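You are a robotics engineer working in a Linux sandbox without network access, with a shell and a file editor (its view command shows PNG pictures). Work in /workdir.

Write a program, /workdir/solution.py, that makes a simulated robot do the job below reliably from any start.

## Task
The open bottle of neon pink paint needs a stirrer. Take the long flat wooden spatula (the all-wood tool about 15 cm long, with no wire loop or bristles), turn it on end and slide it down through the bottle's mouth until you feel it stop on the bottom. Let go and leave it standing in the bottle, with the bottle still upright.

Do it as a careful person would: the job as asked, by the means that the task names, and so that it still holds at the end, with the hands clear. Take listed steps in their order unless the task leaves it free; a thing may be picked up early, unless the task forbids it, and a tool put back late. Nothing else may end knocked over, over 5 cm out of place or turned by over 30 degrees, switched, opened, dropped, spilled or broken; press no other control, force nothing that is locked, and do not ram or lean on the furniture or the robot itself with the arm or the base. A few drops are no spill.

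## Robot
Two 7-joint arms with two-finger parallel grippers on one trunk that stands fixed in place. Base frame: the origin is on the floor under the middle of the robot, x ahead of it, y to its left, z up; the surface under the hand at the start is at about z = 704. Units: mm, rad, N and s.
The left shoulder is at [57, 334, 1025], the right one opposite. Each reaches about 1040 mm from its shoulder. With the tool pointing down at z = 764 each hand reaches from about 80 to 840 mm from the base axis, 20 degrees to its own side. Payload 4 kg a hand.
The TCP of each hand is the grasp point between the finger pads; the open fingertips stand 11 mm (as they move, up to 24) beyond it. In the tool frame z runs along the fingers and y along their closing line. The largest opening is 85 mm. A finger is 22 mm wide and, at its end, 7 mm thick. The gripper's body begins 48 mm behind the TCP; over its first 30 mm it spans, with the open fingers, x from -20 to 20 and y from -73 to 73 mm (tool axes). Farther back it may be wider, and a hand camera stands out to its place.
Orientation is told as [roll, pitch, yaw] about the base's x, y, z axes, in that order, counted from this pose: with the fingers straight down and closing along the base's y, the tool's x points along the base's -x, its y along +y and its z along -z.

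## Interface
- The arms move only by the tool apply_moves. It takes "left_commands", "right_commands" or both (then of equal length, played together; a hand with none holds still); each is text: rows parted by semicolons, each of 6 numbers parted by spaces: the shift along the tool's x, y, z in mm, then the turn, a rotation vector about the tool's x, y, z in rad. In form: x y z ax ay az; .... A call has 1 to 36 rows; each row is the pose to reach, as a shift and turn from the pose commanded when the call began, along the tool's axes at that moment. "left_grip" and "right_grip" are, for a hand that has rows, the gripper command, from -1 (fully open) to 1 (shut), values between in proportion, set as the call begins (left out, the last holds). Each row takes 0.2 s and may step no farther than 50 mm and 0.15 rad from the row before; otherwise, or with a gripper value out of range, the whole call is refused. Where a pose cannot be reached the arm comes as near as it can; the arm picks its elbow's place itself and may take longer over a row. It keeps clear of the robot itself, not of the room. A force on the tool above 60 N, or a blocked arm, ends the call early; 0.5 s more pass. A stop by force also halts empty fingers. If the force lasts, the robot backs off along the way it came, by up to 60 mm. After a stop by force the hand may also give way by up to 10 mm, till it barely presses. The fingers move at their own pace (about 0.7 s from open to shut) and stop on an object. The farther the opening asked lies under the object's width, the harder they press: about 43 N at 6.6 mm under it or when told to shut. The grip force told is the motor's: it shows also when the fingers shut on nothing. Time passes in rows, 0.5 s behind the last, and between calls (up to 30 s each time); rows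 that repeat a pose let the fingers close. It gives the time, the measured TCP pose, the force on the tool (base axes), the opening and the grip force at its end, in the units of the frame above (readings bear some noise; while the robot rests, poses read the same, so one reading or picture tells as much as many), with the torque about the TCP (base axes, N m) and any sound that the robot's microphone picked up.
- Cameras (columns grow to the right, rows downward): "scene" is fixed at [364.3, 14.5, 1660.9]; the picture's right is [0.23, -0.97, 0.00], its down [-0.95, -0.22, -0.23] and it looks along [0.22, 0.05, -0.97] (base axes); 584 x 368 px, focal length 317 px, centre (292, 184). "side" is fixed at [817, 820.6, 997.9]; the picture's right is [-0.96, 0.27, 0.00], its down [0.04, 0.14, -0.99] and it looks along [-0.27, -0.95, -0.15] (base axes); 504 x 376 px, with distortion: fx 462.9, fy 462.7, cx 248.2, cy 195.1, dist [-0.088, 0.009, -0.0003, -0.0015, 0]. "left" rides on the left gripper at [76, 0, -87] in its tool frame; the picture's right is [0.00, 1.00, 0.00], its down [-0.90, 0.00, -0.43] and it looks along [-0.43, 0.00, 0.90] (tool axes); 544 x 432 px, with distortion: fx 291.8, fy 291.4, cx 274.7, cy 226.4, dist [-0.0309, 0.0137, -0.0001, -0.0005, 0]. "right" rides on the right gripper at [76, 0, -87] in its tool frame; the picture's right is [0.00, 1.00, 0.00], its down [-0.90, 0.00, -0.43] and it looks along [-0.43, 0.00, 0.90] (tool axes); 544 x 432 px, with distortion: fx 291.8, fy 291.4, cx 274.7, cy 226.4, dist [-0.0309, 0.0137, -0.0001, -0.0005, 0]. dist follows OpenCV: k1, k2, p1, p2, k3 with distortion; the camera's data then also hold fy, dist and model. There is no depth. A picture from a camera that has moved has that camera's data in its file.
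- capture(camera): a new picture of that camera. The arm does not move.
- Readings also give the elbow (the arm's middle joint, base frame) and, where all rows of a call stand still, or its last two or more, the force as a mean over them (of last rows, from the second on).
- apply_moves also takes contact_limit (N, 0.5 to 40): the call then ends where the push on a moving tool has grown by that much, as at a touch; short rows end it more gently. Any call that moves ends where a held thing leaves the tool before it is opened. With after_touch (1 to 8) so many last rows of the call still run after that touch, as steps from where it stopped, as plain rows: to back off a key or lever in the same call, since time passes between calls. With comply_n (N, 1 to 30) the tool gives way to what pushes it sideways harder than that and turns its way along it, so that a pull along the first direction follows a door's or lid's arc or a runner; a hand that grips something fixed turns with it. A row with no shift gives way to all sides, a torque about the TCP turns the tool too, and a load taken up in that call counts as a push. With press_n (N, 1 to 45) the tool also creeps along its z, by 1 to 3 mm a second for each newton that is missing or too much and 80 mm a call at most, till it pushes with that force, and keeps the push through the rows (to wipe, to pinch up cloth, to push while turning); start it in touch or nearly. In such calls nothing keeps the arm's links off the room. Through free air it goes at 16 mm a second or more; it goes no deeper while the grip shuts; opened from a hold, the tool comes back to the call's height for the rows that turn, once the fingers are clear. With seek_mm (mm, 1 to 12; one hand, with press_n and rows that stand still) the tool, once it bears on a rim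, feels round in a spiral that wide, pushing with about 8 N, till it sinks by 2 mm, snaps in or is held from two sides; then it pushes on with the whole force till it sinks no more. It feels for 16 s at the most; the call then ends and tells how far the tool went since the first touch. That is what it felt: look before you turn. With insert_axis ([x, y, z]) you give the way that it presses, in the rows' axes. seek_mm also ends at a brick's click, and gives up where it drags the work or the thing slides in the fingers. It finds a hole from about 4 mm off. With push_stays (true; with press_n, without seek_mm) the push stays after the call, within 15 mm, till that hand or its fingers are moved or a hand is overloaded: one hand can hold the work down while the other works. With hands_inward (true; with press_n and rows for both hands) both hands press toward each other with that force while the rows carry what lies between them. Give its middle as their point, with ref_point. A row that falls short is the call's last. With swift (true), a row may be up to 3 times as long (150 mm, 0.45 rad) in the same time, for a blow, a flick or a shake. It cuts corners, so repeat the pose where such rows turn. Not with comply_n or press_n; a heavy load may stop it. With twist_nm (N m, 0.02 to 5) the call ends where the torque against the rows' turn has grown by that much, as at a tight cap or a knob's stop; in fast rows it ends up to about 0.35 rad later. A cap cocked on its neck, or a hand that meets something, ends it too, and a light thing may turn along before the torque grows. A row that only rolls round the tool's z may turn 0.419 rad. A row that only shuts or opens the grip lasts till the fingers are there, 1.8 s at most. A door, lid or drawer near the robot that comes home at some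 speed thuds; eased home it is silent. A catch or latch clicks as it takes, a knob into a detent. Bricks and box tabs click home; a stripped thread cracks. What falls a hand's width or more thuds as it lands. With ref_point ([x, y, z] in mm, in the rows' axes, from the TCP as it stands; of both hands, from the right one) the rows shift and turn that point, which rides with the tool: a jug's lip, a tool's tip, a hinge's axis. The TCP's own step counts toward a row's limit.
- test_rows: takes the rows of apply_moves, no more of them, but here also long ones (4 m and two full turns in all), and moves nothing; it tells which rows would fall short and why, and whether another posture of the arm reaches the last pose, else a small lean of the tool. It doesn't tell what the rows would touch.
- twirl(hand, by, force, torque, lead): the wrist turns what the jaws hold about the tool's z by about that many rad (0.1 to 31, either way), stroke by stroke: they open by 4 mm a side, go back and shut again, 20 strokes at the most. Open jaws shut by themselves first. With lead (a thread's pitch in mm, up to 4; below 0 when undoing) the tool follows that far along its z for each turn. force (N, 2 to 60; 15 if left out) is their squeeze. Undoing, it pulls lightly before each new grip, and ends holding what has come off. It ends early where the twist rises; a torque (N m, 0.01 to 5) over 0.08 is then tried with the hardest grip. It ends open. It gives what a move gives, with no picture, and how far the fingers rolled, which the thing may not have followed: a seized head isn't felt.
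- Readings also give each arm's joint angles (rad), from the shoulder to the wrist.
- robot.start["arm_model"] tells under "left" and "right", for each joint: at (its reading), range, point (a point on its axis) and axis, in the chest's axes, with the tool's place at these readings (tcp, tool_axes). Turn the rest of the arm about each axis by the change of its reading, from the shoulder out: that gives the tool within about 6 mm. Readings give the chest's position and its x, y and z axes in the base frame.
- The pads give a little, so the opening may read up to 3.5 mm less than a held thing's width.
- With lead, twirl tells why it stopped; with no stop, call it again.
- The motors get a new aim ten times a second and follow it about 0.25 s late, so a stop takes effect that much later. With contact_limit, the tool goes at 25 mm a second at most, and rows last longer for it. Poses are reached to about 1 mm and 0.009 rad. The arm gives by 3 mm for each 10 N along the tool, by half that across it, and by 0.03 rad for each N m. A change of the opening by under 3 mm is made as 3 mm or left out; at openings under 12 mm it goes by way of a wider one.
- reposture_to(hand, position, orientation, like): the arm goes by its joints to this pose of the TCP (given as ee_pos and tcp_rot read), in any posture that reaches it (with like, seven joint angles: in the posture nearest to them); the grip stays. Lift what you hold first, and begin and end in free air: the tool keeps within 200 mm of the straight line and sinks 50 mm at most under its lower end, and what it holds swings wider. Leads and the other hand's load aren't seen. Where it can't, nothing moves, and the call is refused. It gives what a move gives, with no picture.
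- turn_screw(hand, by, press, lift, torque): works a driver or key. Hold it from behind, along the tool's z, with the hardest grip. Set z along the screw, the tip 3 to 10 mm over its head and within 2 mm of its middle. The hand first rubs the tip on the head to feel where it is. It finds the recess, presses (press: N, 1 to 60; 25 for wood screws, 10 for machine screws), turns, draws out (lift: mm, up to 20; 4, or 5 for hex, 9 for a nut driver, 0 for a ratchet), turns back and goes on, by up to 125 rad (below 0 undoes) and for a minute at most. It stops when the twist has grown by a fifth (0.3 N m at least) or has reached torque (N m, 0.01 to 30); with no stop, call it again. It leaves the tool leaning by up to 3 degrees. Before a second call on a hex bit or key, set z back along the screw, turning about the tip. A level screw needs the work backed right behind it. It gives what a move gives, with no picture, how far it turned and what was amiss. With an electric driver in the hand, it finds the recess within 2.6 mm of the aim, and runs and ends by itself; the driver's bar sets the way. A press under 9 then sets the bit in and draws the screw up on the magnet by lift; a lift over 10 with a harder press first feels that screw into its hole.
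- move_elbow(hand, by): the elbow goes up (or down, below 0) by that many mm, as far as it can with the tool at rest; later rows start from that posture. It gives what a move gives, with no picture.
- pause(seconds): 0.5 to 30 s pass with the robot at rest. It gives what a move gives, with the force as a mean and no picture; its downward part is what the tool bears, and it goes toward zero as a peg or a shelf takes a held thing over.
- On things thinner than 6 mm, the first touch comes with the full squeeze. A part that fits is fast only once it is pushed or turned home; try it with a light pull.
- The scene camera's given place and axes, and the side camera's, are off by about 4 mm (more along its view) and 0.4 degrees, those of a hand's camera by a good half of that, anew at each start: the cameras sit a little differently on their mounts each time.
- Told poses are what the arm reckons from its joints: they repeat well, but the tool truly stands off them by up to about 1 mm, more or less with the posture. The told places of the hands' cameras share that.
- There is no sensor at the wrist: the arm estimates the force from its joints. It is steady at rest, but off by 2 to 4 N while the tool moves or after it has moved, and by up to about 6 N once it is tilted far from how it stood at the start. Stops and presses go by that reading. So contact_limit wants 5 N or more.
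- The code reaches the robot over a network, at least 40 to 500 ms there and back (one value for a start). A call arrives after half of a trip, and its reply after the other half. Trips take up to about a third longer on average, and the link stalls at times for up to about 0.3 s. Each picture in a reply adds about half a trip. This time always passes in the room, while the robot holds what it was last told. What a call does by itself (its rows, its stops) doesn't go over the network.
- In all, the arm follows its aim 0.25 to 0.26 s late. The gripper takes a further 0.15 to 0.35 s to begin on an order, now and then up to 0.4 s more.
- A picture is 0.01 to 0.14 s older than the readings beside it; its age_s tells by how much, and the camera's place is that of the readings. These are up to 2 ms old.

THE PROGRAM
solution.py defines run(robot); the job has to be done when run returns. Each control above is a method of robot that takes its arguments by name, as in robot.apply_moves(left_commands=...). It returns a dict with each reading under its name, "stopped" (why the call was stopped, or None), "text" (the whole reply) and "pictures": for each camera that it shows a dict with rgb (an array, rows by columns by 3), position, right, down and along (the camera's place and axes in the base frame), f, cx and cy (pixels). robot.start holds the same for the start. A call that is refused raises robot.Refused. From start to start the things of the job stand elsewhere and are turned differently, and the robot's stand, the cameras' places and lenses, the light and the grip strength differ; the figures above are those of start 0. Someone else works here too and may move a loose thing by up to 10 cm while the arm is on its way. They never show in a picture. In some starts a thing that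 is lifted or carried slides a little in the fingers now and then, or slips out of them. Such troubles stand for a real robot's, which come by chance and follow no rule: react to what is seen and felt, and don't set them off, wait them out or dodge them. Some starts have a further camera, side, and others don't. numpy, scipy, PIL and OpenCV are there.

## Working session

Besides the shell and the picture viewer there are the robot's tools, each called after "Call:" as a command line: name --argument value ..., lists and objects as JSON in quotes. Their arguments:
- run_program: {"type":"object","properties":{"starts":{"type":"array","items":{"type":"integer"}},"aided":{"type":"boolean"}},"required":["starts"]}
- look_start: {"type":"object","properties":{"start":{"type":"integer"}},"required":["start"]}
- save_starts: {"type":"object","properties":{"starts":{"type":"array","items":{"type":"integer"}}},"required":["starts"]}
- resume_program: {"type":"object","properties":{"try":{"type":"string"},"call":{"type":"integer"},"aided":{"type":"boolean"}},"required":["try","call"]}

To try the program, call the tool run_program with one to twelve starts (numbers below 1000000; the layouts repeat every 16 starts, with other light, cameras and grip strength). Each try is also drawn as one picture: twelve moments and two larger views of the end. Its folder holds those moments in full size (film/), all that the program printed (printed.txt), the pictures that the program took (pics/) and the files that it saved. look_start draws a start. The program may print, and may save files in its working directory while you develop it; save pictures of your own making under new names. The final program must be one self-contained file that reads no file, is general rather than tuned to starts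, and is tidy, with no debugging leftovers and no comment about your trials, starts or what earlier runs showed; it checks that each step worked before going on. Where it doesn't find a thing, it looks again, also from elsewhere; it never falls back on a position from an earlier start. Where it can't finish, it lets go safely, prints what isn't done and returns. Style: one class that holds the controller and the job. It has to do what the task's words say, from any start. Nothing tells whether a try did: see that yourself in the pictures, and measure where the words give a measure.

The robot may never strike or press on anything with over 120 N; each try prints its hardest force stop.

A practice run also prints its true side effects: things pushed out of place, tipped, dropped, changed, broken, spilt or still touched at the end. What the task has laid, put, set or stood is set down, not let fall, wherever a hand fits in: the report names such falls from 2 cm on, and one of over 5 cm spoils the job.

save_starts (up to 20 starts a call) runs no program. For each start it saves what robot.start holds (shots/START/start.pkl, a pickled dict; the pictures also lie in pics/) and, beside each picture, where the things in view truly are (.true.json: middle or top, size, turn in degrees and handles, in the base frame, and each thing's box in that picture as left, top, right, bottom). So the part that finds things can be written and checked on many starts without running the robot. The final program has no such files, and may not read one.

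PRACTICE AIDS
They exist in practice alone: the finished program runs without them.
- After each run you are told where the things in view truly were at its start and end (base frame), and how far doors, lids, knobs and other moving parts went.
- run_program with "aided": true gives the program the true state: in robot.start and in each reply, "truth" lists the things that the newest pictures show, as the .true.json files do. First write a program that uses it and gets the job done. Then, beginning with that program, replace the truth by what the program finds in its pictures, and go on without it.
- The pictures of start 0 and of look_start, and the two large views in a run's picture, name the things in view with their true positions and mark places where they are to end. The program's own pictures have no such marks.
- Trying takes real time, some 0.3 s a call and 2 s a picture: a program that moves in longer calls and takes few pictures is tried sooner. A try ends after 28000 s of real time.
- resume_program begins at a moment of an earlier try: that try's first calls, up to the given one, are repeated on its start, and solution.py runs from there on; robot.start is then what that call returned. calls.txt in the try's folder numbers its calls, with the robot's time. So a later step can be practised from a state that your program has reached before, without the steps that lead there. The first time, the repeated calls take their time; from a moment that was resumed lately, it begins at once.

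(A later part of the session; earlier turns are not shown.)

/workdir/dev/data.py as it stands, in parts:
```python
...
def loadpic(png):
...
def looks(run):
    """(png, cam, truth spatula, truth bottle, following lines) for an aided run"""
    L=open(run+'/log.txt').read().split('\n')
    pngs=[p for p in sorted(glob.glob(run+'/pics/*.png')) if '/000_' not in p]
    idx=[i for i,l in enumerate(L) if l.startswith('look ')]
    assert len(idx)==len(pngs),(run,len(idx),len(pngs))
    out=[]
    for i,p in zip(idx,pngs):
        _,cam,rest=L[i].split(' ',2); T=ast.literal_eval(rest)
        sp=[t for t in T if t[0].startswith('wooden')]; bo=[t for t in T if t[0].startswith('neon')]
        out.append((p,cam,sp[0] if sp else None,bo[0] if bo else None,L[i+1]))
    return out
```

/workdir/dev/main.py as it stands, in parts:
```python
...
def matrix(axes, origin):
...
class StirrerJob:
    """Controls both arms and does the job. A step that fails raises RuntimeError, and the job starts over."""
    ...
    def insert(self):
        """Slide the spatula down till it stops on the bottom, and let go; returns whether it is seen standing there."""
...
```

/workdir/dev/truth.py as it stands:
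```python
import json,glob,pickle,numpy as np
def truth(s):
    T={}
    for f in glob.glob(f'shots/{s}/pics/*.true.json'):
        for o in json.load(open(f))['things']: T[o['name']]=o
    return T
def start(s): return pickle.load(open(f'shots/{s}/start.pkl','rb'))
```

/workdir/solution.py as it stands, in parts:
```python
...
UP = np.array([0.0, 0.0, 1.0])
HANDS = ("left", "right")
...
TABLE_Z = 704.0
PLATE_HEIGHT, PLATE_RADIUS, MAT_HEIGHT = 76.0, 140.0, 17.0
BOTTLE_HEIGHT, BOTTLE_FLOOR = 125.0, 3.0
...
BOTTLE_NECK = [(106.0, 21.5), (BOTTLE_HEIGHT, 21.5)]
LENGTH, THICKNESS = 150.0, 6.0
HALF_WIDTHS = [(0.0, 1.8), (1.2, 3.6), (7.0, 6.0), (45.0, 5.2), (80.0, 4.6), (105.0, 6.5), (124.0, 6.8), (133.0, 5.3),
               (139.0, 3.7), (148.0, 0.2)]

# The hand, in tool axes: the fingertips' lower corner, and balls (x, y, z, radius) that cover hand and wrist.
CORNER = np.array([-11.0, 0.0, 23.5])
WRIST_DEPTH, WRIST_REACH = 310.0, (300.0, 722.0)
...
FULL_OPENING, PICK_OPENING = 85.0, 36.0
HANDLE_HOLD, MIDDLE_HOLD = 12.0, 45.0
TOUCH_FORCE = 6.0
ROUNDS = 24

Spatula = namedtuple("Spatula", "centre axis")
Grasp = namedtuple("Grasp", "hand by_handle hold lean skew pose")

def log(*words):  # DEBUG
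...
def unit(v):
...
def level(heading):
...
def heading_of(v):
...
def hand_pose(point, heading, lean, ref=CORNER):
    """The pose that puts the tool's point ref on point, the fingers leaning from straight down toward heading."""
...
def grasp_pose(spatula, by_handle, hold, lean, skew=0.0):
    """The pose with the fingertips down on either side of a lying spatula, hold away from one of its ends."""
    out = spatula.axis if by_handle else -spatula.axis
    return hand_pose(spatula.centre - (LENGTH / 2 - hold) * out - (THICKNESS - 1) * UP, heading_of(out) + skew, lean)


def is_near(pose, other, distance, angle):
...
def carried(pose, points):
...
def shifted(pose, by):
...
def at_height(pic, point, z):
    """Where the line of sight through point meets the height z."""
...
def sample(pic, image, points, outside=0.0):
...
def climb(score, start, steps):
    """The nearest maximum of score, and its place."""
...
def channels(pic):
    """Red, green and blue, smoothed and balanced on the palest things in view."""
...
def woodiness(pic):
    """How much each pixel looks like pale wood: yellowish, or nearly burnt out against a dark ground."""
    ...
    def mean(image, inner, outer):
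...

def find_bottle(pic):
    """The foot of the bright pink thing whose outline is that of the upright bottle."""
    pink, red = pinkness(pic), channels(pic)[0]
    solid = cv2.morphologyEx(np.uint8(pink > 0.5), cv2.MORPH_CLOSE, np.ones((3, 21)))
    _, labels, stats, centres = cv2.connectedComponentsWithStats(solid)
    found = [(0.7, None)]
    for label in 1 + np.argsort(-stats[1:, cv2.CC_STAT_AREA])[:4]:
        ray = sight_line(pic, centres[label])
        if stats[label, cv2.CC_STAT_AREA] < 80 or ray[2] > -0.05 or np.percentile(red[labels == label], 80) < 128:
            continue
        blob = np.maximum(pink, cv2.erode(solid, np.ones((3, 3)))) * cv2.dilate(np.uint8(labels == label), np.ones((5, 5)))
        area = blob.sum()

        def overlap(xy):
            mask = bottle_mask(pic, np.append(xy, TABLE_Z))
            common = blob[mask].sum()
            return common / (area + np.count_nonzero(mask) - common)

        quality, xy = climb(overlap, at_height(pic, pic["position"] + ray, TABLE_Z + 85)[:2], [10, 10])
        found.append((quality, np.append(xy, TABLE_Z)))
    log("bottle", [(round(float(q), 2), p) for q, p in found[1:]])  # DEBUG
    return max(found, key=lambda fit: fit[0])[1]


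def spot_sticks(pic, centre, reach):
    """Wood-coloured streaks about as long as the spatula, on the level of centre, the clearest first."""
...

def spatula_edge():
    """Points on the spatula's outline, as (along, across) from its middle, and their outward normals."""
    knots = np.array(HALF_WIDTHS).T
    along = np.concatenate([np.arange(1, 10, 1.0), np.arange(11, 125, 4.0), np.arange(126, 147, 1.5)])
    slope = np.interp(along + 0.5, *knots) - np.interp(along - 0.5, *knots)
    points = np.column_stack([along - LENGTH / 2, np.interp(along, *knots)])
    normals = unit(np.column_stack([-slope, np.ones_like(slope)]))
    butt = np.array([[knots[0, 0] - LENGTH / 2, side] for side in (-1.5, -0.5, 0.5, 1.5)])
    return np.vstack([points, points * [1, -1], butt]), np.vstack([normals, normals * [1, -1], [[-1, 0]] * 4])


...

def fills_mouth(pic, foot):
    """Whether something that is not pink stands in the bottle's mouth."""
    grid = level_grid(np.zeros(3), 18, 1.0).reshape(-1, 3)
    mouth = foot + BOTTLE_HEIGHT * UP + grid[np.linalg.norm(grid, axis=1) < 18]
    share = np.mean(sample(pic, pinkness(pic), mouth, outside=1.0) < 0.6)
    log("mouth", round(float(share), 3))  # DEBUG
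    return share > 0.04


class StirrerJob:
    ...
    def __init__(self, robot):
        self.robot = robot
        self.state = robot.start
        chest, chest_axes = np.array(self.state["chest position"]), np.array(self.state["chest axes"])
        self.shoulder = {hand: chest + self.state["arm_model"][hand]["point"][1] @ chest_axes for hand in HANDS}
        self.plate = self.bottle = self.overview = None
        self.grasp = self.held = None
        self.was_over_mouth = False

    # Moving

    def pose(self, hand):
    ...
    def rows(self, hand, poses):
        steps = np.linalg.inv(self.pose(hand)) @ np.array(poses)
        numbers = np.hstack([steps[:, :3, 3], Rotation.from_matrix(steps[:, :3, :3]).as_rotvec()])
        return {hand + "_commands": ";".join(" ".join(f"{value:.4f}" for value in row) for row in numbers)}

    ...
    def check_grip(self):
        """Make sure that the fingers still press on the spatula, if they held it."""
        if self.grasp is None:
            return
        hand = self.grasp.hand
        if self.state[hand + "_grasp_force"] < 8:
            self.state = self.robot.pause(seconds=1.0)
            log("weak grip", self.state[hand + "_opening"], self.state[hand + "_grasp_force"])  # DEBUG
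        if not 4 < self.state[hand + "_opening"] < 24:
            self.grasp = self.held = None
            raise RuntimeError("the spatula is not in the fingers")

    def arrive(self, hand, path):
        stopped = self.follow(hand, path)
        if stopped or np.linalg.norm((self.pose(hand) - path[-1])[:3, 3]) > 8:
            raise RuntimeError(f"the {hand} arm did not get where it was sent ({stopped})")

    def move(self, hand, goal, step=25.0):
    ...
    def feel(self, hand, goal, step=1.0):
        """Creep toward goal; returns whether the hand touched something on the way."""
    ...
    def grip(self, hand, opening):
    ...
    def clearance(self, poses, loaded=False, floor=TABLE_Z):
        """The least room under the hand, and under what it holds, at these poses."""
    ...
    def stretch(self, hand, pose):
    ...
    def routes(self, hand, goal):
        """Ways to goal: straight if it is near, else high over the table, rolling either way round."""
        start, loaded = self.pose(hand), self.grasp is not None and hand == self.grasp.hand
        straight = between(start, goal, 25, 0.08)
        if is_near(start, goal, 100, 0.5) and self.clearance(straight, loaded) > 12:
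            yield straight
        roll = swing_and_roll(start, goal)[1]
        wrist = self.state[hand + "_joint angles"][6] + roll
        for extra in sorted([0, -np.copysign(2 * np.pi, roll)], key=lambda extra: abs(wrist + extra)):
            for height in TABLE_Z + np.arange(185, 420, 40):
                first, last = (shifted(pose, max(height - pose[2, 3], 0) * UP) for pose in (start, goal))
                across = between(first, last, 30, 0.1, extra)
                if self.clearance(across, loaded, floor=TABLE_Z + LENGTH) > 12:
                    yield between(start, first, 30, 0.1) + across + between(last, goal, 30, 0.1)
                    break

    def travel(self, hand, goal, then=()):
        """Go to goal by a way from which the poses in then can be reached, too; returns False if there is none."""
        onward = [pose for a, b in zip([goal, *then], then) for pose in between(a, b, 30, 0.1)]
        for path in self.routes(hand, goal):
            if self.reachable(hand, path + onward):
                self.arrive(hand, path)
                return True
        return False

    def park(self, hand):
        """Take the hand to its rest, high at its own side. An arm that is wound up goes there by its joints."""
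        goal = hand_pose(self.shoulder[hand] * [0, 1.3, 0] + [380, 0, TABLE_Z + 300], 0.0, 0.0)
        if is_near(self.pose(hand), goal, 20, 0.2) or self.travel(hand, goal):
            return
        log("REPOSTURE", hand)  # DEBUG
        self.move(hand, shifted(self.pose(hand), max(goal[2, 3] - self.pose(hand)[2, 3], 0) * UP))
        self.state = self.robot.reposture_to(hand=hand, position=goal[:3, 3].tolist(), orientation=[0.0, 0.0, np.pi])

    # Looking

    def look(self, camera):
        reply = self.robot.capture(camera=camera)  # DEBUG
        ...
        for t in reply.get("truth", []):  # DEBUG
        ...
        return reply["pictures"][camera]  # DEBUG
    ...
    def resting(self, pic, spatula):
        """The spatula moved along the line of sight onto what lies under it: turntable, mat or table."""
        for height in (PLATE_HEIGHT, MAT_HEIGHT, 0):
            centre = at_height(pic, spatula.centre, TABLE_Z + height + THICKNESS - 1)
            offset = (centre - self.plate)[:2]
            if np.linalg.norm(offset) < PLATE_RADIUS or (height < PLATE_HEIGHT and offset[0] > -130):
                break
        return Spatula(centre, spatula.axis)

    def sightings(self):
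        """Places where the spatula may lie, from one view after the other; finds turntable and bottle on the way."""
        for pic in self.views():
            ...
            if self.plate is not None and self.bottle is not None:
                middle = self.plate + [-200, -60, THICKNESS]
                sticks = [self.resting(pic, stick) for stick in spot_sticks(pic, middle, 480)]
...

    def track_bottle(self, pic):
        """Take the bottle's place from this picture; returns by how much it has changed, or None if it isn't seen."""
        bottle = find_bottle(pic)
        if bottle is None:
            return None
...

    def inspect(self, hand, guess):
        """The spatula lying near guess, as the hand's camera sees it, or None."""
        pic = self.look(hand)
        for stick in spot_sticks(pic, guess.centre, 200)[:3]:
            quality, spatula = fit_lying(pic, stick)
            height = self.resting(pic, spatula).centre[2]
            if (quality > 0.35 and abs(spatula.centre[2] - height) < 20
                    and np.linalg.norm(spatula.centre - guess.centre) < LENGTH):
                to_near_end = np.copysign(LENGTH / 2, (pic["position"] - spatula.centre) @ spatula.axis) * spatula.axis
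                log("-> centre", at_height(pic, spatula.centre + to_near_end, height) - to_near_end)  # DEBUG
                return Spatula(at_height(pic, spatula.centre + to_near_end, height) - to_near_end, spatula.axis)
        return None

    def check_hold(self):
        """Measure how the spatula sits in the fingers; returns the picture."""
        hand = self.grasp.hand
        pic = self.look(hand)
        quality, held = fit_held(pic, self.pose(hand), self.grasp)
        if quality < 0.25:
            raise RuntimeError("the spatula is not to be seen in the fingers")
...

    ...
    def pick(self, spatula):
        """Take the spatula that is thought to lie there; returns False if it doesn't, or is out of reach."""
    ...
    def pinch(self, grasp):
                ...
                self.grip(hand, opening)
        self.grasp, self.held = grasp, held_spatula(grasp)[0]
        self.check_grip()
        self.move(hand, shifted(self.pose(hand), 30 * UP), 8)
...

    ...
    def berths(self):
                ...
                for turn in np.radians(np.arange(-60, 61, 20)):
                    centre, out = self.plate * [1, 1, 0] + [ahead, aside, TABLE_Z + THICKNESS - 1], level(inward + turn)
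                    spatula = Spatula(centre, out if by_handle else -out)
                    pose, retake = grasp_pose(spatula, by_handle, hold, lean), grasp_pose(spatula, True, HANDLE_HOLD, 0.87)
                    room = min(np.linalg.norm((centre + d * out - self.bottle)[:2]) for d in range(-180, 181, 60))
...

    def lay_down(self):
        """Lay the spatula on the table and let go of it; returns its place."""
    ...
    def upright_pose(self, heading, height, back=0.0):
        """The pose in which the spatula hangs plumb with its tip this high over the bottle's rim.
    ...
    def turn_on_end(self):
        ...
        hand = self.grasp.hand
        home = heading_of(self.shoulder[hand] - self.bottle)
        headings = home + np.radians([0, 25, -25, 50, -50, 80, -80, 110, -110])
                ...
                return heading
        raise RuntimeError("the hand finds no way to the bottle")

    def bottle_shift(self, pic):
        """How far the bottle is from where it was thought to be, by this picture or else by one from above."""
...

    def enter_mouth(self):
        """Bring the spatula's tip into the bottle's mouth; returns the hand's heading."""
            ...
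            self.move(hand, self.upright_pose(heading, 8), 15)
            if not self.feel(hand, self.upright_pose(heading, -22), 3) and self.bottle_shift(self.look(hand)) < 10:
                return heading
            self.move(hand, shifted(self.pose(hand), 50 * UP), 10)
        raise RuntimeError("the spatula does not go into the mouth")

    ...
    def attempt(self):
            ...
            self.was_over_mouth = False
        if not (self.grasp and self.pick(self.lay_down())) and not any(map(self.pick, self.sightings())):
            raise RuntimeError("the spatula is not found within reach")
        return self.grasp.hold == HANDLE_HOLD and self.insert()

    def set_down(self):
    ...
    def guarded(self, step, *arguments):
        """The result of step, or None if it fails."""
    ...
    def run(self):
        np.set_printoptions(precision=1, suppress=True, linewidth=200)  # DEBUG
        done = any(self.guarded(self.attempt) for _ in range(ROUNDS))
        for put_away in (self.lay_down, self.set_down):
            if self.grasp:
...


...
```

View /workdir/dev/t.png

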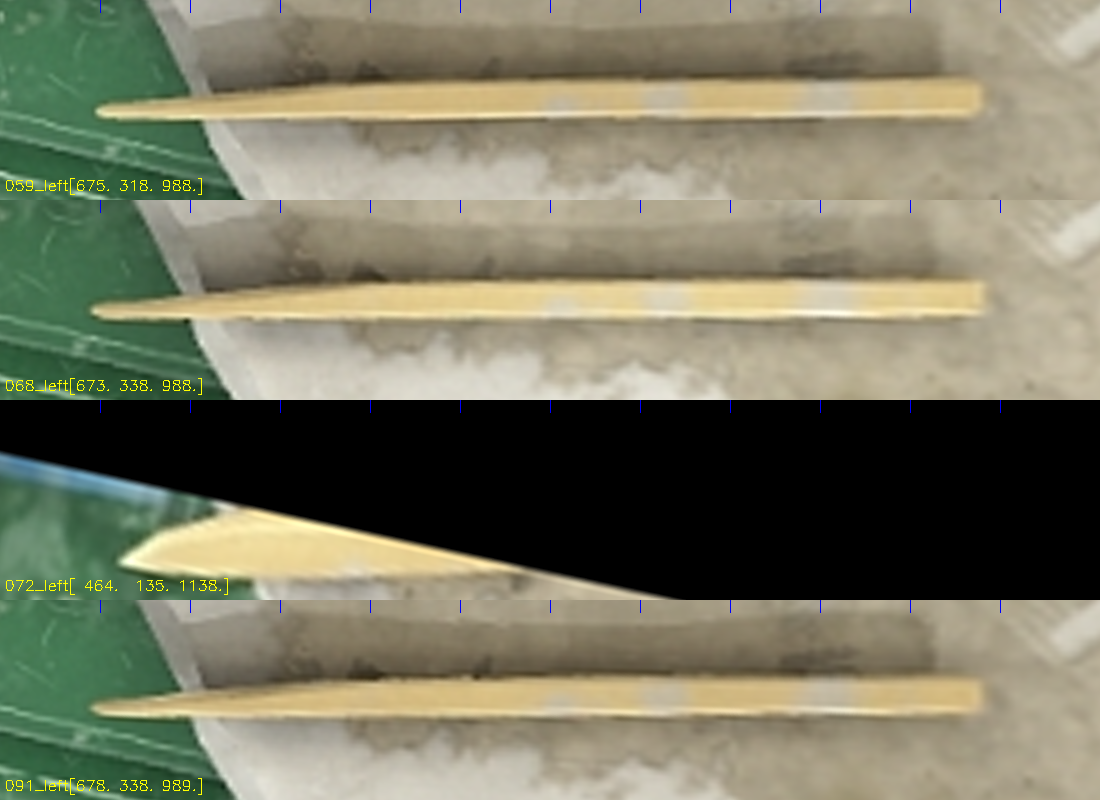

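```bash
cd /workdir && cat dev/t7.py && python - <<'E'
s=open('solution.py').read()
def rep(a,b,n=1):
    global s
    assert s.count(a)==n,(s.count(a),a)
    s=s.replace(a,b)
def cut(a,b,new):
    global s
    i=s.index(a); j=s.index(b,i); s=s[:i]+new+s[j:]

rep('''LENGTH, THICKNESS = 150.0, 6.0
''','''LENGTH = 150.0
''')
rep('''               (139.0, 3.7), (148.0, 0.2)]
''','''               (139.0, 3.7), (148.0, 0.2)]
HALF_THICKNESSES = [(0.0, 2.6), (2.0, 3.1), (105.0, 3.1), (148.0, 0.9)]
OUTLINE_HEIGHT = {False: 5.0, True: 8.0}  # over what the spatula lies on: flat, and on its edge
''')
rep('''"centre axis")
Grasp = namedtuple("Grasp", "hand by_handle hold lean skew pose")''','''"centre axis on_edge", defaults=[False])
Grasp = namedtuple("Grasp", "hand by_handle hold lean skew pose on_edge", defaults=[False])''')
rep('''    return hand_pose(spatula.centre - (LENGTH / 2 - hold) * out - (THICKNESS - 1) * UP, heading_of(out) + skew, lean)''',
'''    corner = spatula.centre - (LENGTH / 2 - hold) * out - OUTLINE_HEIGHT[spatula.on_edge] * UP
    return hand_pose(corner, heading_of(out) + skew, lean)''')

# bottle near its last place
rep('''def find_bottle(pic):
    """The foot of the bright pink thing whose outline is that of the upright bottle."""''','''def find_bottle(pic, near=None):
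    """The foot of the bright pink thing whose outline is that of the upright bottle, if given not far from near."""''')
rep('''        found.append((quality, np.append(xy, TABLE_Z)))
''','''        if near is None or np.linalg.norm(xy - near[:2]) < 220:
            found.append((quality, np.append(xy, TABLE_Z)))
''')
rep('bottle = find_bottle(pic)\n','bottle = find_bottle(pic, self.bottle)\n')

cut('def spatula_edge(','def fills_mouth(','''def outline(profile):
    """Points on the spatula's outline, as (along, across) from its middle, and their outward normals."""
    knots = np.array(profile).T
    along = np.concatenate([np.arange(1, 10, 1.0), np.arange(11, 125, 4.0), np.arange(126, 147, 1.5)])
    slope = np.interp(along + 0.5, *knots) - np.interp(along - 0.5, *knots)
    points = np.column_stack([along - LENGTH / 2, np.interp(along, *knots)])
    normals = unit(np.column_stack([-slope, np.ones_like(slope)]))
    butt = np.array([[-LENGTH / 2, side] for side in (-1.5, -0.5, 0.5, 1.5)])
    tip = np.array([[knots[0, -1] - LENGTH / 2, 0.0]] * 4)
    return (np.vstack([points, points * [1, -1], butt, tip]),
            np.vstack([normals, normals * [1, -1], [[-1, 0]] * 4, [[2, 0]] * 4]))


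OUTLINES = {False: outline(HALF_WIDTHS), True: outline(HALF_THICKNESSES)}


def contrasts(pic):
    """Two images in which the spatula stands out: by its colour, and by its paleness."""
    return woodiness(pic) / 0.06, channels(pic)[1] / 90


def edge_match(pic, images, spatula, across, gap):
    """How well one of the images falls off along the outline of this spatula, up to 1; gap is the blur allowed."""
    points, normals = OUTLINES[spatula.on_edge]
    sides = spatula.centre + np.array([points - gap * normals, points + gap * normals]) @ [spatula.axis, across]
    falls = [np.subtract(*sample(pic, image, sides)) for image in images]
    return np.tanh(np.max(falls, axis=0)).mean()


def fit_lying(pic, guess):
    """The match and the place of a spatula that lies near guess; its axis runs from handle to blade."""
    images = contrasts(pic)
    fits = []
    for heading in heading_of(guess.axis) + np.array([0, np.pi]):
        def place(x):
            centre = guess.centre + x[0] * level(heading) + x[1] * level(heading + np.pi / 2)
            axis = level(heading + x[3] / 100)
            return Spatula(at_height(pic, centre, centre[2] + x[2]), axis, guess.on_edge), np.cross(UP, axis)

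        def match(x, gap):
            return edge_match(pic, images, *place(x), gap) - (x[2] / 70) ** 2

        _, (_, aside, _, yaw) = climb(lambda x: match(x, 3.0), np.zeros(4), [6, 3, 9, 3])
        for along in (-12, -6, 0, 6, 12):
            quality, x = climb(lambda x: match(x, 1.5), [along, aside, 0, yaw], [3, 1.5, 4, 1.5])
            fits.append((quality, place(x)[0]))
    log("lying", guess.on_edge, [(round(float(q), 3), s.centre, round(float(np.degrees(heading_of(s.axis))), 1)) for q, s in (max(f, key=lambda f: f[0]) for f in (fits[:5], fits[5:]))])  # DEBUG
    return max(fits, key=lambda fit: fit[0])


def held_spatula(grasp, pitch=0.0, yaw=0.0, aside=0.0, slide=0.0):
    """The spatula in tool axes, pivoted about the pinch and slid out of it; also the direction across it."""
    rise = OUTLINE_HEIGHT[grasp.on_edge] - 2
    pinch = CORNER + [rise * np.sin(grasp.lean), aside, -rise * np.cos(grasp.lean)]
    lean = grasp.lean + pitch
    out = unit(np.array([np.cos(lean), np.tan(yaw), np.sin(lean)]))
    across = np.cross([-np.sin(lean), 0, np.cos(lean)], out)
    centre = pinch + (LENGTH / 2 - grasp.hold + slide) * out
    return Spatula(centre, out if grasp.by_handle else -out, grasp.on_edge), across


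def fit_held(pic, pose, grasp):
    """The match, and the spatula in tool axes, as the hand's own camera sees it."""
    images = contrasts(pic)

    def place(x):
        return held_spatula(grasp, x[0] / 100, x[1] / 100, x[2], x[3])

    def match(x, gap):
        (centre, axis, on_edge), across = place(x)
        axes = pose[:3, :3]
        fit = edge_match(pic, images, Spatula(carried(pose, centre), axes @ axis, on_edge), axes @ across, gap)
        return fit - (x[0] / 60) ** 2 - (x[3] / 40) ** 2

    coarse = [(pitch, yaw, aside, 0) for pitch in range(-16, 17, 4) for yaw in range(-15, 16, 3) for aside in (-3, 0, 3)]
    starts = sorted(coarse, key=lambda x: -match(x, 3.0))[:5]
    quality, x = max((climb(lambda x: match(x, 1.5), start, [3, 1.5, 1.5, 3]) for start in starts), key=lambda fit: fit[0])
    log("held", round(float(quality), 3), "pitch, yaw deg", np.degrees(x[:2] / 100), "aside, slide", x[2:])  # DEBUG
    return quality, place(x)[0]


''')

rep('''        self.plate = self.bottle = self.overview = None
''','''        self.wrist_sense = {hand: np.sign(np.dot(model["axis"][6], model["tool_axes"][2])) for hand, model in arms}
        self.plate = self.bottle = self.overview = None
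''')
rep('''        self.shoulder = {hand: chest + self.state["arm_model"][hand]["point"][1] @ chest_axes for hand in HANDS}
''','''        arms = [(hand, self.state["arm_model"][hand]) for hand in HANDS]
        self.shoulder = {hand: chest + model["point"][1] @ chest_axes for hand, model in arms}
''')
rep('''        self.was_over_mouth = False

    # Moving''','''        self.was_over_mouth = False
        self.dead_ends = []

    # Moving''')
rep('''        numbers = np.hstack([steps[:, :3, 3], Rotation.from_matrix(steps[:, :3, :3]).as_rotvec()])
''','''        turns = Rotation.from_matrix(steps[:, :3, :3]).as_rotvec()
        for before, turn in zip(turns, turns[1:]):
            if np.linalg.norm(turn - before) > np.pi:  # past half a turn: go on the same way round
                turn -= 2 * np.pi * unit(turn)
        numbers = np.hstack([steps[:, :3, 3], turns])
''')
rep('wrist = self.state[hand + "_joint angles"][6] + roll','wrist = self.wrist_sense[hand] * self.state[hand + "_joint angles"][6] + roll')
rep('''        if not 4 < self.state[hand + "_opening"] < 24:
            self.grasp = self.held = None
''','''        if not 2 < self.state[hand + "_opening"] < 24:
            self.grasp = self.held = None
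            self.grip(hand, PICK_OPENING)
''')
rep('''            raise RuntimeError(f"the {hand} arm did not get where it was sent ({stopped})")
''','''            self.dead_ends.append((hand, path[-1]))
            raise RuntimeError(f"the {hand} arm did not get where it was sent ({stopped or 'out of reach'})")
''')
rep('''        for path in self.routes(hand, goal):
''','''        if any(hand == other and is_near(pose, end, 25, 0.2) for pose in (goal, *onward) for other, end in self.dead_ends):
            return False
        for path in self.routes(hand, goal):
''')
cut('    def park(','    # Looking','''    def rise(self, hand):
        pose = self.pose(hand)
        if pose[2, 3] < REST_Z - 10:
            self.move(hand, shifted(pose, (REST_Z - pose[2, 3]) * UP))

    def park(self, hand):
        """Take the hand to its rest, high at its own side. An arm that is wound up goes there by its joints."""
        goal = hand_pose(np.array([380, 1.3 * self.shoulder[hand][1], REST_Z]), 0.0, 0.0, ref=np.zeros(3))
        if not (is_near(self.pose(hand), goal, 20, 0.2) or self.travel(hand, goal)):
            log("REPOSTURE", hand)  # DEBUG
            self.rise(hand)
            self.state = self.robot.reposture_to(hand=hand, position=goal[:3, 3].tolist(), orientation=[0.0, 0.0, np.pi])

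''')
rep('''TOUCH_FORCE = 6.0
''','''REST_Z = TABLE_Z + 320
TOUCH_FORCE = 6.0
''')
rep('''            centre = at_height(pic, spatula.centre, TABLE_Z + height + THICKNESS - 1)
''','''            centre = at_height(pic, spatula.centre, TABLE_Z + height + OUTLINE_HEIGHT[spatula.on_edge])
''')
rep('''        return Spatula(centre, spatula.axis)

    def sightings''','''        return spatula._replace(centre=centre)

    def sightings''')
rep('middle = self.plate + [-200, -60, THICKNESS]','middle = self.plate + [-200, -60, OUTLINE_HEIGHT[False]]')
cut('    def inspect(','    def check_hold(','''    def inspect(self, hand, guess):
        """The spatula lying near guess, as the hand's camera sees it, or None.

        Among the thin tools on the mat only its flat outline counts; elsewhere it may also lie on its edge.
        """
        pic = self.look(hand)
        for stick in spot_sticks(pic, guess.centre, 200)[:3]:
            stick = self.resting(pic, stick)
            on_mat = MAT_HEIGHT < stick.centre[2] - TABLE_Z < PLATE_HEIGHT
            fits = [fit_lying(pic, self.resting(pic, stick._replace(on_edge=on_edge))) for on_edge in {False, not on_mat}]
            quality, spatula = max(fits, key=lambda fit: fit[0])
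            if quality > 0.4 and np.linalg.norm(spatula.centre - guess.centre) < LENGTH:
                height = self.resting(pic, spatula).centre[2]
                to_near_end = np.copysign(LENGTH / 2, (pic["position"] - spatula.centre) @ spatula.axis) * spatula.axis
                log("-> centre", at_height(pic, spatula.centre + to_near_end, height) - to_near_end, "EDGE" * spatula.on_edge, round(quality, 2))  # DEBUG
                return spatula._replace(centre=at_height(pic, spatula.centre + to_near_end, height) - to_near_end)
        return None

''')
rep('''        self.grasp, self.held = grasp, held_spatula(grasp)[0]
''','''        self.grasp = grasp._replace(on_edge=self.state[hand + "_opening"] < 7.5)
        self.held = held_spatula(self.grasp)[0]
''')
rep('''                    centre, out = self.plate * [1, 1, 0] + [ahead, aside, TABLE_Z + THICKNESS - 1], level(inward + turn)
                    spatula = Spatula(centre, out if by_handle else -out)
''','''                    centre, out = self.plate * [1, 1, 0] + [ahead, aside, TABLE_Z + 5], level(inward + turn)
                    spatula = Spatula(centre, out if by_handle else -out)
''')

cut('        home = heading_of(self.shoulder','        raise RuntimeError("the hand finds no way to the bottle")','''        home, now = heading_of(self.shoulder[hand] - self.bottle), heading_of(self.pose(hand)[:3, 0])
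        side = np.sign(np.sin(now - home)) or 1
        headings = home + side * np.radians([55, 80, -55, -80, 30, -30, 110, -110, 0])
        for heading in sorted(headings, key=lambda h: (self.bottle + 50 * level(h) - self.plate)[0] < -450):
            view, above, deep = (self.upright_pose(heading, *place) for place in ((25, 50), (12,), (-BOTTLE_HEIGHT,)))
            if (all(380 < self.stretch(hand, pose) < 700 for pose in (view, above, deep))
                    and self.clearance([view, above, shifted(deep, 30 * UP)]) > 20
                    and self.travel(hand, view, then=[above, deep])):
                return heading
''')
rep('''            if not self.feel(hand, self.upright_pose(heading, -22), 3) and self.bottle_shift(self.look(hand)) < 10:
                return heading
            self.move(hand, shifted(self.pose(hand), 50 * UP), 10)
''','''            if not self.feel(hand, self.upright_pose(heading, -65), 4) and self.tip_is_inside():
                return heading
            self.rise(hand)
''')
rep('''    def enter_mouth(self):''','''    def tip_is_inside(self):
        """Whether the hand's camera sees the spatula enter the mouth, and the bottle's wall hide its tip."""
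        hand = self.grasp.hand
        pic = self.look(hand)
        blade = carried(self.pose(hand), self.tip() - np.arange(6, 22)[:, None] * self.held.axis)
        log("inside", np.median(sample(pic, woodiness(pic), blade)))  # DEBUG
        hidden = np.median(sample(pic, woodiness(pic), blade)) < 0.04
        return self.bottle_shift(pic) < 10 and hidden and fills_mouth(pic, self.bottle)

    def enter_mouth(self):''')
rep('''        if not (self.grasp and self.pick(self.lay_down())) and not any(map(self.pick, self.sightings())):
            raise RuntimeError("the spatula is not found within reach")
''','''        if not (self.grasp and self.pick(self.lay_down())) and not any(map(self.pick, self.sightings())):
            self.searches += 1
            raise RuntimeError("the spatula is not found within reach")
''')
rep('''        self.dead_ends = []
''','''        self.dead_ends = []
        self.searches = 0
''')
rep('''        done = any(self.guarded(self.attempt) for _ in range(ROUNDS))
''','''        done = any(self.guarded(self.attempt) for _ in range(ROUNDS) if self.searches < SEARCHES)
''')
rep('ROUNDS = 24\n','ROUNDS, SEARCHES = 24, 3\n')
open('solution.py','w').write(s)
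E
grep -n THICKNESS solution.py
```

```text
import sys; sys.path.insert(0,'.'); sys.path.insert(0,'dev')
import numpy as np, solution as S
from data import *
from truth import start
from multiprocessing import Pool
np.set_printoptions(precision=1,suppress=True,linewidth=200)
S.log=lambda *a:None
class R: pass
def one(a):
    run,p,cam,sp,plate=a
    pic=loadpic(p); c=np.array(sp[1])+[0,0,2]; ax=S.level(np.radians(sp[2]+180))
    r=R(); r.start=start(0); job=S.StirrerJob(r); job.plate=plate
    if cam=='scene':
        st=[job.resting(pic,s) for s in S.spot_sticks(pic,plate+[-150,-50,6],450)]
        k=[i for i,s in enumerate(st) if np.linalg.norm(s.centre-c)<25]
        return f'{p[5:]} z{sp[1][2]} scene rank {k} of {len(st)} onplate {sum(s.centre[2]>780 for s in st)}'
    out=f'{p[5:]} z{sp[1][2]} cam {(pic["position"]-c)@ax:.0f} {(pic["position"]-c)[2]:.0f}:'
    for stick in S.spot_sticks(pic,c,200)[:3]:
        q,s=S.fit_lying(pic,stick); h=job.resting(pic,s).centre[2]
        near=min((-1,1),key=lambda e:np.linalg.norm(s.centre+e*s.axis-pic['position'])); arm=near*75*s.axis
        e=S.at_height(pic,s.centre+arm,h)-arm-c
        out+=f' [q{q:.2f} dz{s.centre[2]-h:.0f} al{e@ax:.1f} la{e@np.cross(S.UP,ax):.1f} dir{s.axis@ax:.0f}]'
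    return out
J=[]
for run in sorted(glob.glob(sys.argv[1])):
    plate=np.array([float(x) for x in re.search(r'plate \[(.*)\]',open(run+'/log.txt').read())[1].split()]); seen=set()
    for p,cam,sp,bo,nxt in looks(run):
        if sp is None or 'true hold' in nxt or sp[3]>5 or sp[1][2] not in (707,783): continue
        key=(cam,tuple(sp[1]),round(loadpic(p)['position'][2]/30))
        if key not in seen: seen.add(key); J.append((run,p,cam,sp,plate))
for o in Pool(8).map(one,J): print(o)
28:HALF_THICKNESSES = [(0.0, 2.6), (2.0, 3.1), (105.0, 3.1), (148.0, 0.9)]
286:OUTLINES = {False: outline(HALF_WIDTHS), True: outline(HALF_THICKNESSES)}
```

```bash
cd /workdir && sed -i "s|sorted(glob.glob(run+'/pics/\*.png'))|sorted(glob.glob(run+'/pics/*.png'),key=lambda p:int(p.split('/')[-1].split('_')[0]))|; s|    assert len(idx)==len(pngs).*||" dev/data.py && cat > dev/t12.py <<'E'
# offline: inspect() and fit_held() on all aided runs
import sys; sys.path.insert(0,'.'); sys.path.insert(0,'dev')
import numpy as np, solution as S, pickle, os
from data import *
from truth import start
from multiprocessing import Pool
np.set_printoptions(precision=1,suppress=True,linewidth=200)
class R: pass
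def lying(a):
    run,p,cam,sp,plate=a; L=[]
    S.log=lambda *a:L.append(a)
    pic=loadpic(p); c=np.array(sp[1])+[0,0,2]; ax=S.level(np.radians(sp[2]+180))
    r=R(); r.start=start(0); job=S.StirrerJob(r); job.plate=plate; job.look=lambda h:pic
    s=job.inspect(cam,S.Spatula(c,ax))
    qs=' '.join(f"{'E' if l[1] else 'F'}{l[2][0][0]:.2f}/{l[2][1][0]:.2f}" for l in L if l[0]=='lying')
    out=f'{p[5:].replace("/pics/"," ")[:-4]} z{sp[1][2]:.0f} t{sp[3]} cam {(pic["position"]-c)@ax:.0f} {(pic["position"]-c)[2]:.0f}: {qs}'
    if s is None: return out+' NONE',None
    e=s.centre-c
    return out+f' al{e@ax:.1f} la{e@np.cross(S.UP,ax):.1f} dir{s.axis@ax:.0f} edge{s.on_edge}',(e@ax,e@np.cross(S.UP,ax),s.axis@ax,pic['position'][2]-c[2],s.on_edge==(abs(sp[3]-90)<20))
def held(a):
    run,p,cam,sp,g,mount=a; L=[]
    S.log=lambda *a:L.append(a)
    pic=loadpic(p); C=S.matrix(np.array([pic['right'],pic['down'],pic['along']]).T,pic['position']); pose=C@np.linalg.inv(mount)
    q,h=S.fit_held(pic,pose,g); e=S.carried(np.linalg.inv(pose),np.array(sp[1]))-h.centre
    return f'{p[5:].replace("/pics/"," ")[:-4]} {g.hold:.0f} q{q:.2f} {L[0][3]} {L[0][5]} along{e@h.axis:.1f} e{e}',(q,L[0][3][0],e@h.axis,g.hold)
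J=[];H=[]
for run in sorted(sum((glob.glob(g) for g in sys.argv[2:]),[])):
    T=open(run+'/log.txt').read(); Ls=T.split('\n')
    m=re.search(r'plate \[(.*)\]',T)
    if not m: continue
    plate=np.array([float(x) for x in m[1].split()]); seen=set()
    idx=[i for i,l in enumerate(Ls) if l.startswith('look ')]
    for i,(p,cam,sp,bo,nxt) in zip(idx,looks(run)):
        if sp is None or cam=='scene': continue
        if 'true hold' in nxt:
            if not Ls[i+2].startswith('held'): continue
            hv=[l for l in Ls[:i] if l.startswith('hover')][-1]; m=re.match(r"hover \('(\w+)', (\w+), (\S+)\) \[\s*(\S+)",hv)
            g=S.Grasp(cam,m[2]=='True',float(m[3]),np.radians(float(m[4])),0,None,'EDGE' in [l for l in Ls[:i] if l.startswith('-> centre')][-1])
            p0=loadpic(f'{run}/pics/000_{cam}.png'); n=int(run.split('start')[1])
            if not os.path.exists(f'shots/{n}/start.pkl'): continue
            r=R(); r.start=pickle.load(open(f'shots/{n}/start.pkl','rb'))
            mount=np.linalg.inv(S.StirrerJob(r).pose(cam))@S.matrix(np.array([p0['right'],p0['down'],p0['along']]).T,p0['position'])
            H.append((run,p,cam,sp,g,mount)); continue
        if sp[1][2]>790 or 730<sp[1][2]<783 or not nxt.startswith('stick'): continue
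        key=(cam,tuple(sp[1]),round(loadpic(p)['position'][2]/30))
        if key not in seen: seen.add(key); J.append((run,p,cam,sp,plate))
with Pool(8) as P:
    if 'l' in sys.argv[1]:
        res=P.map(lying,J)
        for o,v in res:
            if 'v' in sys.argv[1] or v is None or abs(v[0])>4.5 or v[2]<0.9 or not v[4]: print(o)
        V=np.array([v for o,v in res if v and v[2]>0.9]); lo=V[:,3]<175
        print(len(res),'low al',V[lo,0].mean().round(1),V[lo,0].std().round(1),abs(V[lo,0]).max().round(1),'high',V[~lo,0].mean().round(1),V[~lo,0].std().round(1))
    if 'h' in sys.argv[1]:
        res=P.map(held,H)
        for o,v in res:
            if 'v' in sys.argv[1] or v[0]<0.55 or abs(v[1])>4 or abs(v[2])>3: print(o)
        V=np.array([v for o,v in res]); k=V[:,3]<20; print(len(V),'handle',V[k].mean(0),V[k].std(0),'min q',V[:,0].min())
E
time python dev/t12.py lh 'runs/008_*' 'runs/009_*' 'runs/011_*'
```

```text
79 low al -0.1 1.4 3.1 high 0.7 1.6
008_start3 043_right 45 q0.66 [0.1 0.7] [-3.  -0.7] along3.3 e[-3.   1.8 -1.8]
009_start11 053_right 12 q0.79 [-2.  1.] [-3.1  1.1] along-3.3 e[-1.1  1.4 -3.7]
009_start11 055_right 12 q0.79 [-2.1  0.9] [-3.1  1. ] along-3.6 e[-0.8  1.9 -4.4]
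009_start3 020_left 12 q0.57 [ 5.6 -0.4] [-0.7 -3.2] along-26.8 e[-12.1   1.2 -24.2]
009_start7 020_left 12 q0.44 [5.9 1. ] [-3.3 -3.1] along-26.8 e[-13.3   3.2 -23.5]
009_start7 054_left 12 q0.69 [3.8 1.1] [-2.8  1.8] along3.0 e[0.2 1.9 3.8]
66 handle [ 0.8  0.9 -1.6 11.6] [0.1 1.8 5.8 0.7] min q 0.4367217824650222
real	1m0.167s
user	1m19.331s
sys	0m2.247s
```

```bash
cd /workdir && python dev/t12.py lv 'runs/009_start5' 'runs/011_start5' 'runs/011_start6' 'runs/009_start8' | cut -c1-130 | awk 'NR%2==0' ; cat > dev/t13.py <<'E'
# false positives: fit on all other sticks in hand pictures
import sys; sys.path.insert(0,'.'); sys.path.insert(0,'dev')
import numpy as np, solution as S
from data import *
from truth import start
from multiprocessing import Pool
S.log=lambda *a:None
class R: pass
def one(a):
    p,sp,plate=a; pic=loadpic(p); r=R(); r.start=start(0); job=S.StirrerJob(r); job.plate=plate; out=[]
    for st in S.spot_sticks(pic,plate+[-50,0,0],330)[:6]:
        st=job.resting(pic,st)
        if sp and np.linalg.norm(S.at_height(pic,st.centre,sp[1][2])-sp[1])<90: continue
        for e in (False,True):
            q,s=S.fit_lying(pic,job.resting(pic,st._replace(on_edge=e)))
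            out.append((round(q,2),e,p[5:],(st.centre-plate*[1,1,0]).round().tolist()))
    return out
J=[]
for run in sorted(glob.glob('runs/009_*')+glob.glob('runs/011_*')):
    plate=np.array([float(x) for x in re.search(r'plate \[(.*)\]',open(run+'/log.txt').read())[1].split()])
    J+=[(p,sp,plate) for p,cam,sp,bo,nxt in looks(run) if cam!='scene' and nxt.startswith('stick')][:14:2]
res=sorted(sum(Pool(8).map(one,J),[]),reverse=True)
print(len(J),len(res))
for e in (False,True):
    for r in [r for r in res if r[1]==e][:7]: print(r)
E
time python dev/t13.py
```

```text
009_start5 012_left z783 t0 cam 63 147: F0.66/0.56 E0.38/0.38 al-1.6 la-0.5 dir1 edgeFalse
009_start5 035_left z783 t0 cam 62 147: F0.68/0.58 E0.39/0.38 al-1.0 la-0.6 dir1 edgeFalse
009_start5 055_left z783 t0 cam 61 147: F0.72/0.61 E0.42/0.41 al-1.2 la-0.7 dir1 edgeFalse
009_start5 077_left z783 t0 cam 60 148: F0.70/0.59 E0.38/0.40 al-1.0 la-0.3 dir1 edgeFalse
009_start8 011_left z783 t0 cam 61 147: F0.71/0.61 E0.41/0.43 al0.3 la-3.5 dir1 edgeFalse
009_start8 050_right z707 t0 cam -132 149: F0.63/0.58 E0.34/0.35 al-3.0 la-0.1 dir1 edgeFalse
009_start8 057_right z707 t0 cam -181 204: F0.91/0.85 E0.56/0.56 al-1.6 la-1.2 dir1 edgeFalse
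011_start5 015_left z783 t0 cam 137 205: F0.59/0.52 E0.37/0.37 al0.1 la-0.3 dir1 edgeFalse
011_start5 037_left z783 t0 cam 134 204: F0.63/0.54 E0.40/0.39 al-0.0 la-0.4 dir1 edgeFalse
011_start5 059_left z786 t90 cam 122 200: F0.38/0.39 E0.69/0.56 al1.1 la0.4 dir1 edgeTrue
011_start6 015_right z783 t0 cam 168 204: F0.57/0.62 E0.39/0.37 al2.3 la-1.0 dir1 edgeFalse
011_start6 041_right z783 t0 cam 164 200: F0.51/0.57 E0.33/0.34 al3.8 la-0.5 dir1 edgeFalse
011_start6 067_right z783 t0 cam 164 202: F0.50/0.56 E0.31/0.34 al3.5 la-0.7 dir1 edgeFalse
011_start6 099_left z707 t0 cam -179 204: F0.84/0.92 E0.53/0.52 al1.3 la-1.7 dir1 edgeFalse
011_start6 142_left z707 t180 cam -175 204: F0.94/0.88 E0.57/0.57 al0.6 la0.2 dir1 edgeFalse
31 low al -0.6 1.2 3.0 high 0.4 1.8
37 58
(np.float64(0.56), False, '009_start5/pics/009_left.png', [343.0, -53.0, 726.0])
(np.float64(0.54), False, '009_start5/pics/075_left.png', [345.0, -48.0, 726.0])
(np.float64(0.54), False, '009_start11/pics/009_left.png', [309.0, -72.0, 726.0])
(np.float64(0.52), False, '011_start5/pics/037_left.png', [253.0, 61.0, 726.0])
(np.float64(0.5), False, '011_start6/pics/074_right.png', [272.0, -186.0, 726.0])
(np.float64(0.5), False, '011_start6/pics/022_right.png', [126.0, 49.0, 785.0])
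(np.float64(0.49), False, '011_start5/pics/015_left.png', [342.0, -52.0, 726.0])
(np.float64(0.64), True, '009_start5/pics/009_left.png', [343.0, -53.0, 726.0])
(np.float64(0.63), True, '011_start5/pics/015_left.png', [342.0, -52.0, 726.0])
(np.float64(0.63), True, '009_start5/pics/075_left.png', [345.0, -48.0, 726.0])
(np.float64(0.63), True, '009_start5/pics/052_left.png', [341.0, -58.0, 726.0])
(np.float64(0.62), True, '011_start5/pics/037_left.png', [343.0, -59.0, 726.0])
(np.float64(0.61), True, '009_start5/pics/032_left.png', [345.0, -55.0, 726.0])
(np.float64(0.59), True, '009_start11/pics/009_left.png', [309.0, -72.0, 726.0])
real	0m22.979s
user	0m34.165s
sys	0m4.841s
```

```bash
cd /workdir && cat > dev/t13.py <<'E'
# true and false positives: fit on all sticks in hand pictures
import sys; sys.path.insert(0,'.'); sys.path.insert(0,'dev')
import numpy as np, solution as S, pickle
from data import *
from truth import start
from multiprocessing import Pool
S.log=lambda *a:None
class R: pass
def parts(pic,images,s):
    points,normals=S.OUTLINES[s.on_edge]; across=np.cross(S.UP,s.axis)
    sides=s.centre+np.array([points-1.5*normals,points+1.5*normals])@[s.axis,across]
    f=np.tanh([np.subtract(*S.sample(pic,im,sides)) for im in images]); m=f.max(0); n=(len(points)-8)//2
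    return dict(wood=f[0].mean(),side=min(m[:n].mean(),m[n:2*n].mean()),woodside=min(f[0,:n].mean(),f[0,n:2*n].mean()),ins=np.percentile(S.sample(pic,images[0],sides[0]),25),butt=m[-8:-4].mean(),tip=m[-4:].mean())
def one(a):
    p,sp,plate=a; pic=loadpic(p); r=R(); r.start=start(0); job=S.StirrerJob(r); job.plate=plate; out=[]; im=S.contrasts(pic)
    for st in S.spot_sticks(pic,plate+[-100,0,0],380)[:6]:
        st=job.resting(pic,st); d=np.linalg.norm(S.at_height(pic,st.centre,sp[1][2])-sp[1]) if sp else 999
        if 25<d<90: continue
        for e in (False,True):
            if d<25 and e!=(abs(sp[3]-90)<20): continue
            q,s=S.fit_lying(pic,job.resting(pic,st._replace(on_edge=e)))
            out.append(dict(true=d<25,q=q,e=e,p=p[5:],at=(st.centre-plate*[1,1,0]).round().tolist(),**parts(pic,im,s)))
    return out
J=[]
for run in sorted(glob.glob('runs/008_*')+glob.glob('runs/009_*')+glob.glob('runs/011_*')):
    plate=np.array([float(x) for x in re.search(r'plate \[(.*)\]',open(run+'/log.txt').read())[1].split()])
    J+=[(p,sp,plate) for p,cam,sp,bo,nxt in looks(run) if cam!='scene' and nxt.startswith('stick')][:14]
res=sum(Pool(8).map(one,J),[]); pickle.dump(res,open('dev/fp.pkl','wb'))
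T=[r for r in res if r['true']]; F=[r for r in res if not r['true'] and r['at'][0]<150 and not (r['e'] and r['at'][2]==726)]
print(len(T),len(F))
for k in('q','wood','side','woodside','ins','butt','tip'):
    print(k,'true low',np.sort([r[k] for r in T])[:6].round(2),'false high',np.sort([r[k] for r in F])[::-1][:6].round(2))
fmt=lambda r:' '.join(f'{k}={v:.2f}' if isinstance(v,(float,np.floating)) else str(v) for k,v in r.items())
for r in sorted(T,key=lambda r:r['side'])[:4]: print(fmt(r))
for r in sorted(F,key=lambda r:-r['side'])[:5]: print(fmt(r))
E
time python dev/t13.py
```

```text
111 18
q true low [0.51 0.51 0.51 0.52 0.52 0.53] false high [0.51 0.5  0.49 0.48 0.48 0.47]
wood true low [0.22 0.24 0.32 0.33 0.33 0.34] false high [0.46 0.46 0.45 0.43 0.42 0.4 ]
side true low [0.47 0.48 0.48 0.48 0.48 0.48] false high [0.49 0.47 0.47 0.47 0.47 0.45]
woodside true low [0.03 0.17 0.19 0.21 0.26 0.27] false high [0.45 0.45 0.44 0.4  0.4  0.39]
ins true low [0.26 0.35 0.37 0.69 0.89 0.95] false high [1.25 1.24 1.22 1.18 1.16 1.13]
butt true low [0.27 0.34 0.38 0.39 0.4  0.4 ] false high [0.93 0.92 0.9  0.9  0.89 0.85]
tip true low [0.   0.42 0.42 0.43 0.44 0.5 ] false high [0.98 0.97 0.92 0.92 0.91 0.82]
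True q=0.53 False 011_start9/pics/013_left.png [44.0, -10.0, 785.0] wood=0.42 side=0.47 woodside=0.36 ins=1.21 butt=0.44 tip=0.63
True q=0.58 False 008_start13/pics/014_right.png [-53.0, 40.0, 785.0] wood=0.40 side=0.48 woodside=0.35 ins=1.10 butt=0.48 tip=0.62
True q=0.52 False 011_start9/pics/018_left.png [43.0, -11.0, 785.0] wood=0.45 side=0.48 woodside=0.43 ins=1.22 butt=0.40 tip=0.63
True q=0.52 False 008_start1/pics/027_right.png [29.0, 44.0, 785.0] wood=0.44 side=0.48 woodside=0.40 ins=1.25 butt=0.62 tip=0.59
False q=0.49 False 011_start6/pics/048_right.png [128.0, 49.0, 785.0] wood=0.45 side=0.49 woodside=0.44 ins=0.63 butt=0.05 tip=0.98
False q=0.48 False 011_start6/pics/020_right.png [127.0, 48.0, 785.0] wood=0.43 side=0.47 woodside=0.40 ins=0.66 butt=0.02 tip=0.92
False q=0.48 False 008_start6/pics/013_right.png [127.0, 48.0, 785.0] wood=0.42 side=0.47 woodside=0.39 ins=0.70 butt=0.01 tip=0.91
False q=0.51 False 008_start6/pics/015_right.png [129.0, 49.0, 785.0] wood=0.46 side=0.47 woodside=0.45 ins=0.56 butt=0.11 tip=0.92
False q=0.50 False 011_start6/pics/022_right.png [126.0, 50.0, 785.0] wood=0.46 side=0.47 woodside=0.45 ins=0.64 butt=0.01 tip=0.97
real	1m49.494s
user	2m21.735s
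sys	0m22.591s
```

```bash
cd /workdir && python - <<'E'
import pickle,numpy as np
res=pickle.load(open('dev/fp.pkl','rb'))
fmt=lambda r:' '.join(f'{k}={v:.2f}' if isinstance(v,(float,np.floating)) else str(v) for k,v in r.items())
F=[r for r in res if not r['true'] and r['at'][0]<150 and r['butt']>0.2]
for r in sorted(F,key=lambda r:-r['q'])[:12]: print(fmt(r))
E
```

```text
False q=0.41 True 011_start6/pics/067_right.png [13.0, -173.0, 726.0] wood=0.27 side=0.41 woodside=0.19 ins=0.25 butt=0.64 tip=0.00
False q=0.41 True 011_start6/pics/072_right.png [14.0, -172.0, 726.0] wood=0.27 side=0.41 woodside=0.19 ins=0.25 butt=0.60 tip=0.02
False q=0.40 True 008_start6/pics/015_right.png [129.0, 49.0, 785.0] wood=0.30 side=0.23 woodside=0.20 ins=1.13 butt=0.85 tip=0.62
False q=0.40 True 011_start9/pics/013_left.png [15.0, -164.0, 726.0] wood=0.20 side=0.40 woodside=0.13 ins=0.25 butt=0.61 tip=0.01
False q=0.39 True 011_start6/pics/022_right.png [126.0, 50.0, 785.0] wood=0.29 side=0.22 woodside=0.18 ins=1.22 butt=0.93 tip=0.58
False q=0.39 False 011_start9/pics/013_left.png [15.0, -164.0, 726.0] wood=0.32 side=0.35 woodside=0.33 ins=0.25 butt=0.45 tip=0.20
False q=0.37 True 011_start6/pics/048_right.png [128.0, 49.0, 785.0] wood=0.29 side=0.21 woodside=0.18 ins=1.16 butt=0.92 tip=0.63
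False q=0.37 True 011_start6/pics/020_right.png [127.0, 48.0, 785.0] wood=0.29 side=0.22 woodside=0.19 ins=1.24 butt=0.90 tip=0.44
False q=0.37 False 011_start6/pics/072_right.png [14.0, -172.0, 726.0] wood=0.30 side=0.34 woodside=0.32 ins=0.25 butt=0.48 tip=0.25
False q=0.37 True 008_start6/pics/013_right.png [127.0, 48.0, 785.0] wood=0.29 side=0.22 woodside=0.19 ins=1.25 butt=0.89 tip=0.40
False q=0.36 True 011_start6/pics/046_right.png [126.0, 48.0, 785.0] wood=0.28 side=0.20 woodside=0.16 ins=1.18 butt=0.90 tip=0.47
False q=0.36 False 011_start6/pics/067_right.png [13.0, -173.0, 726.0] wood=0.34 side=0.33 woodside=0.33 ins=0.25 butt=0.59 tip=0.00
```

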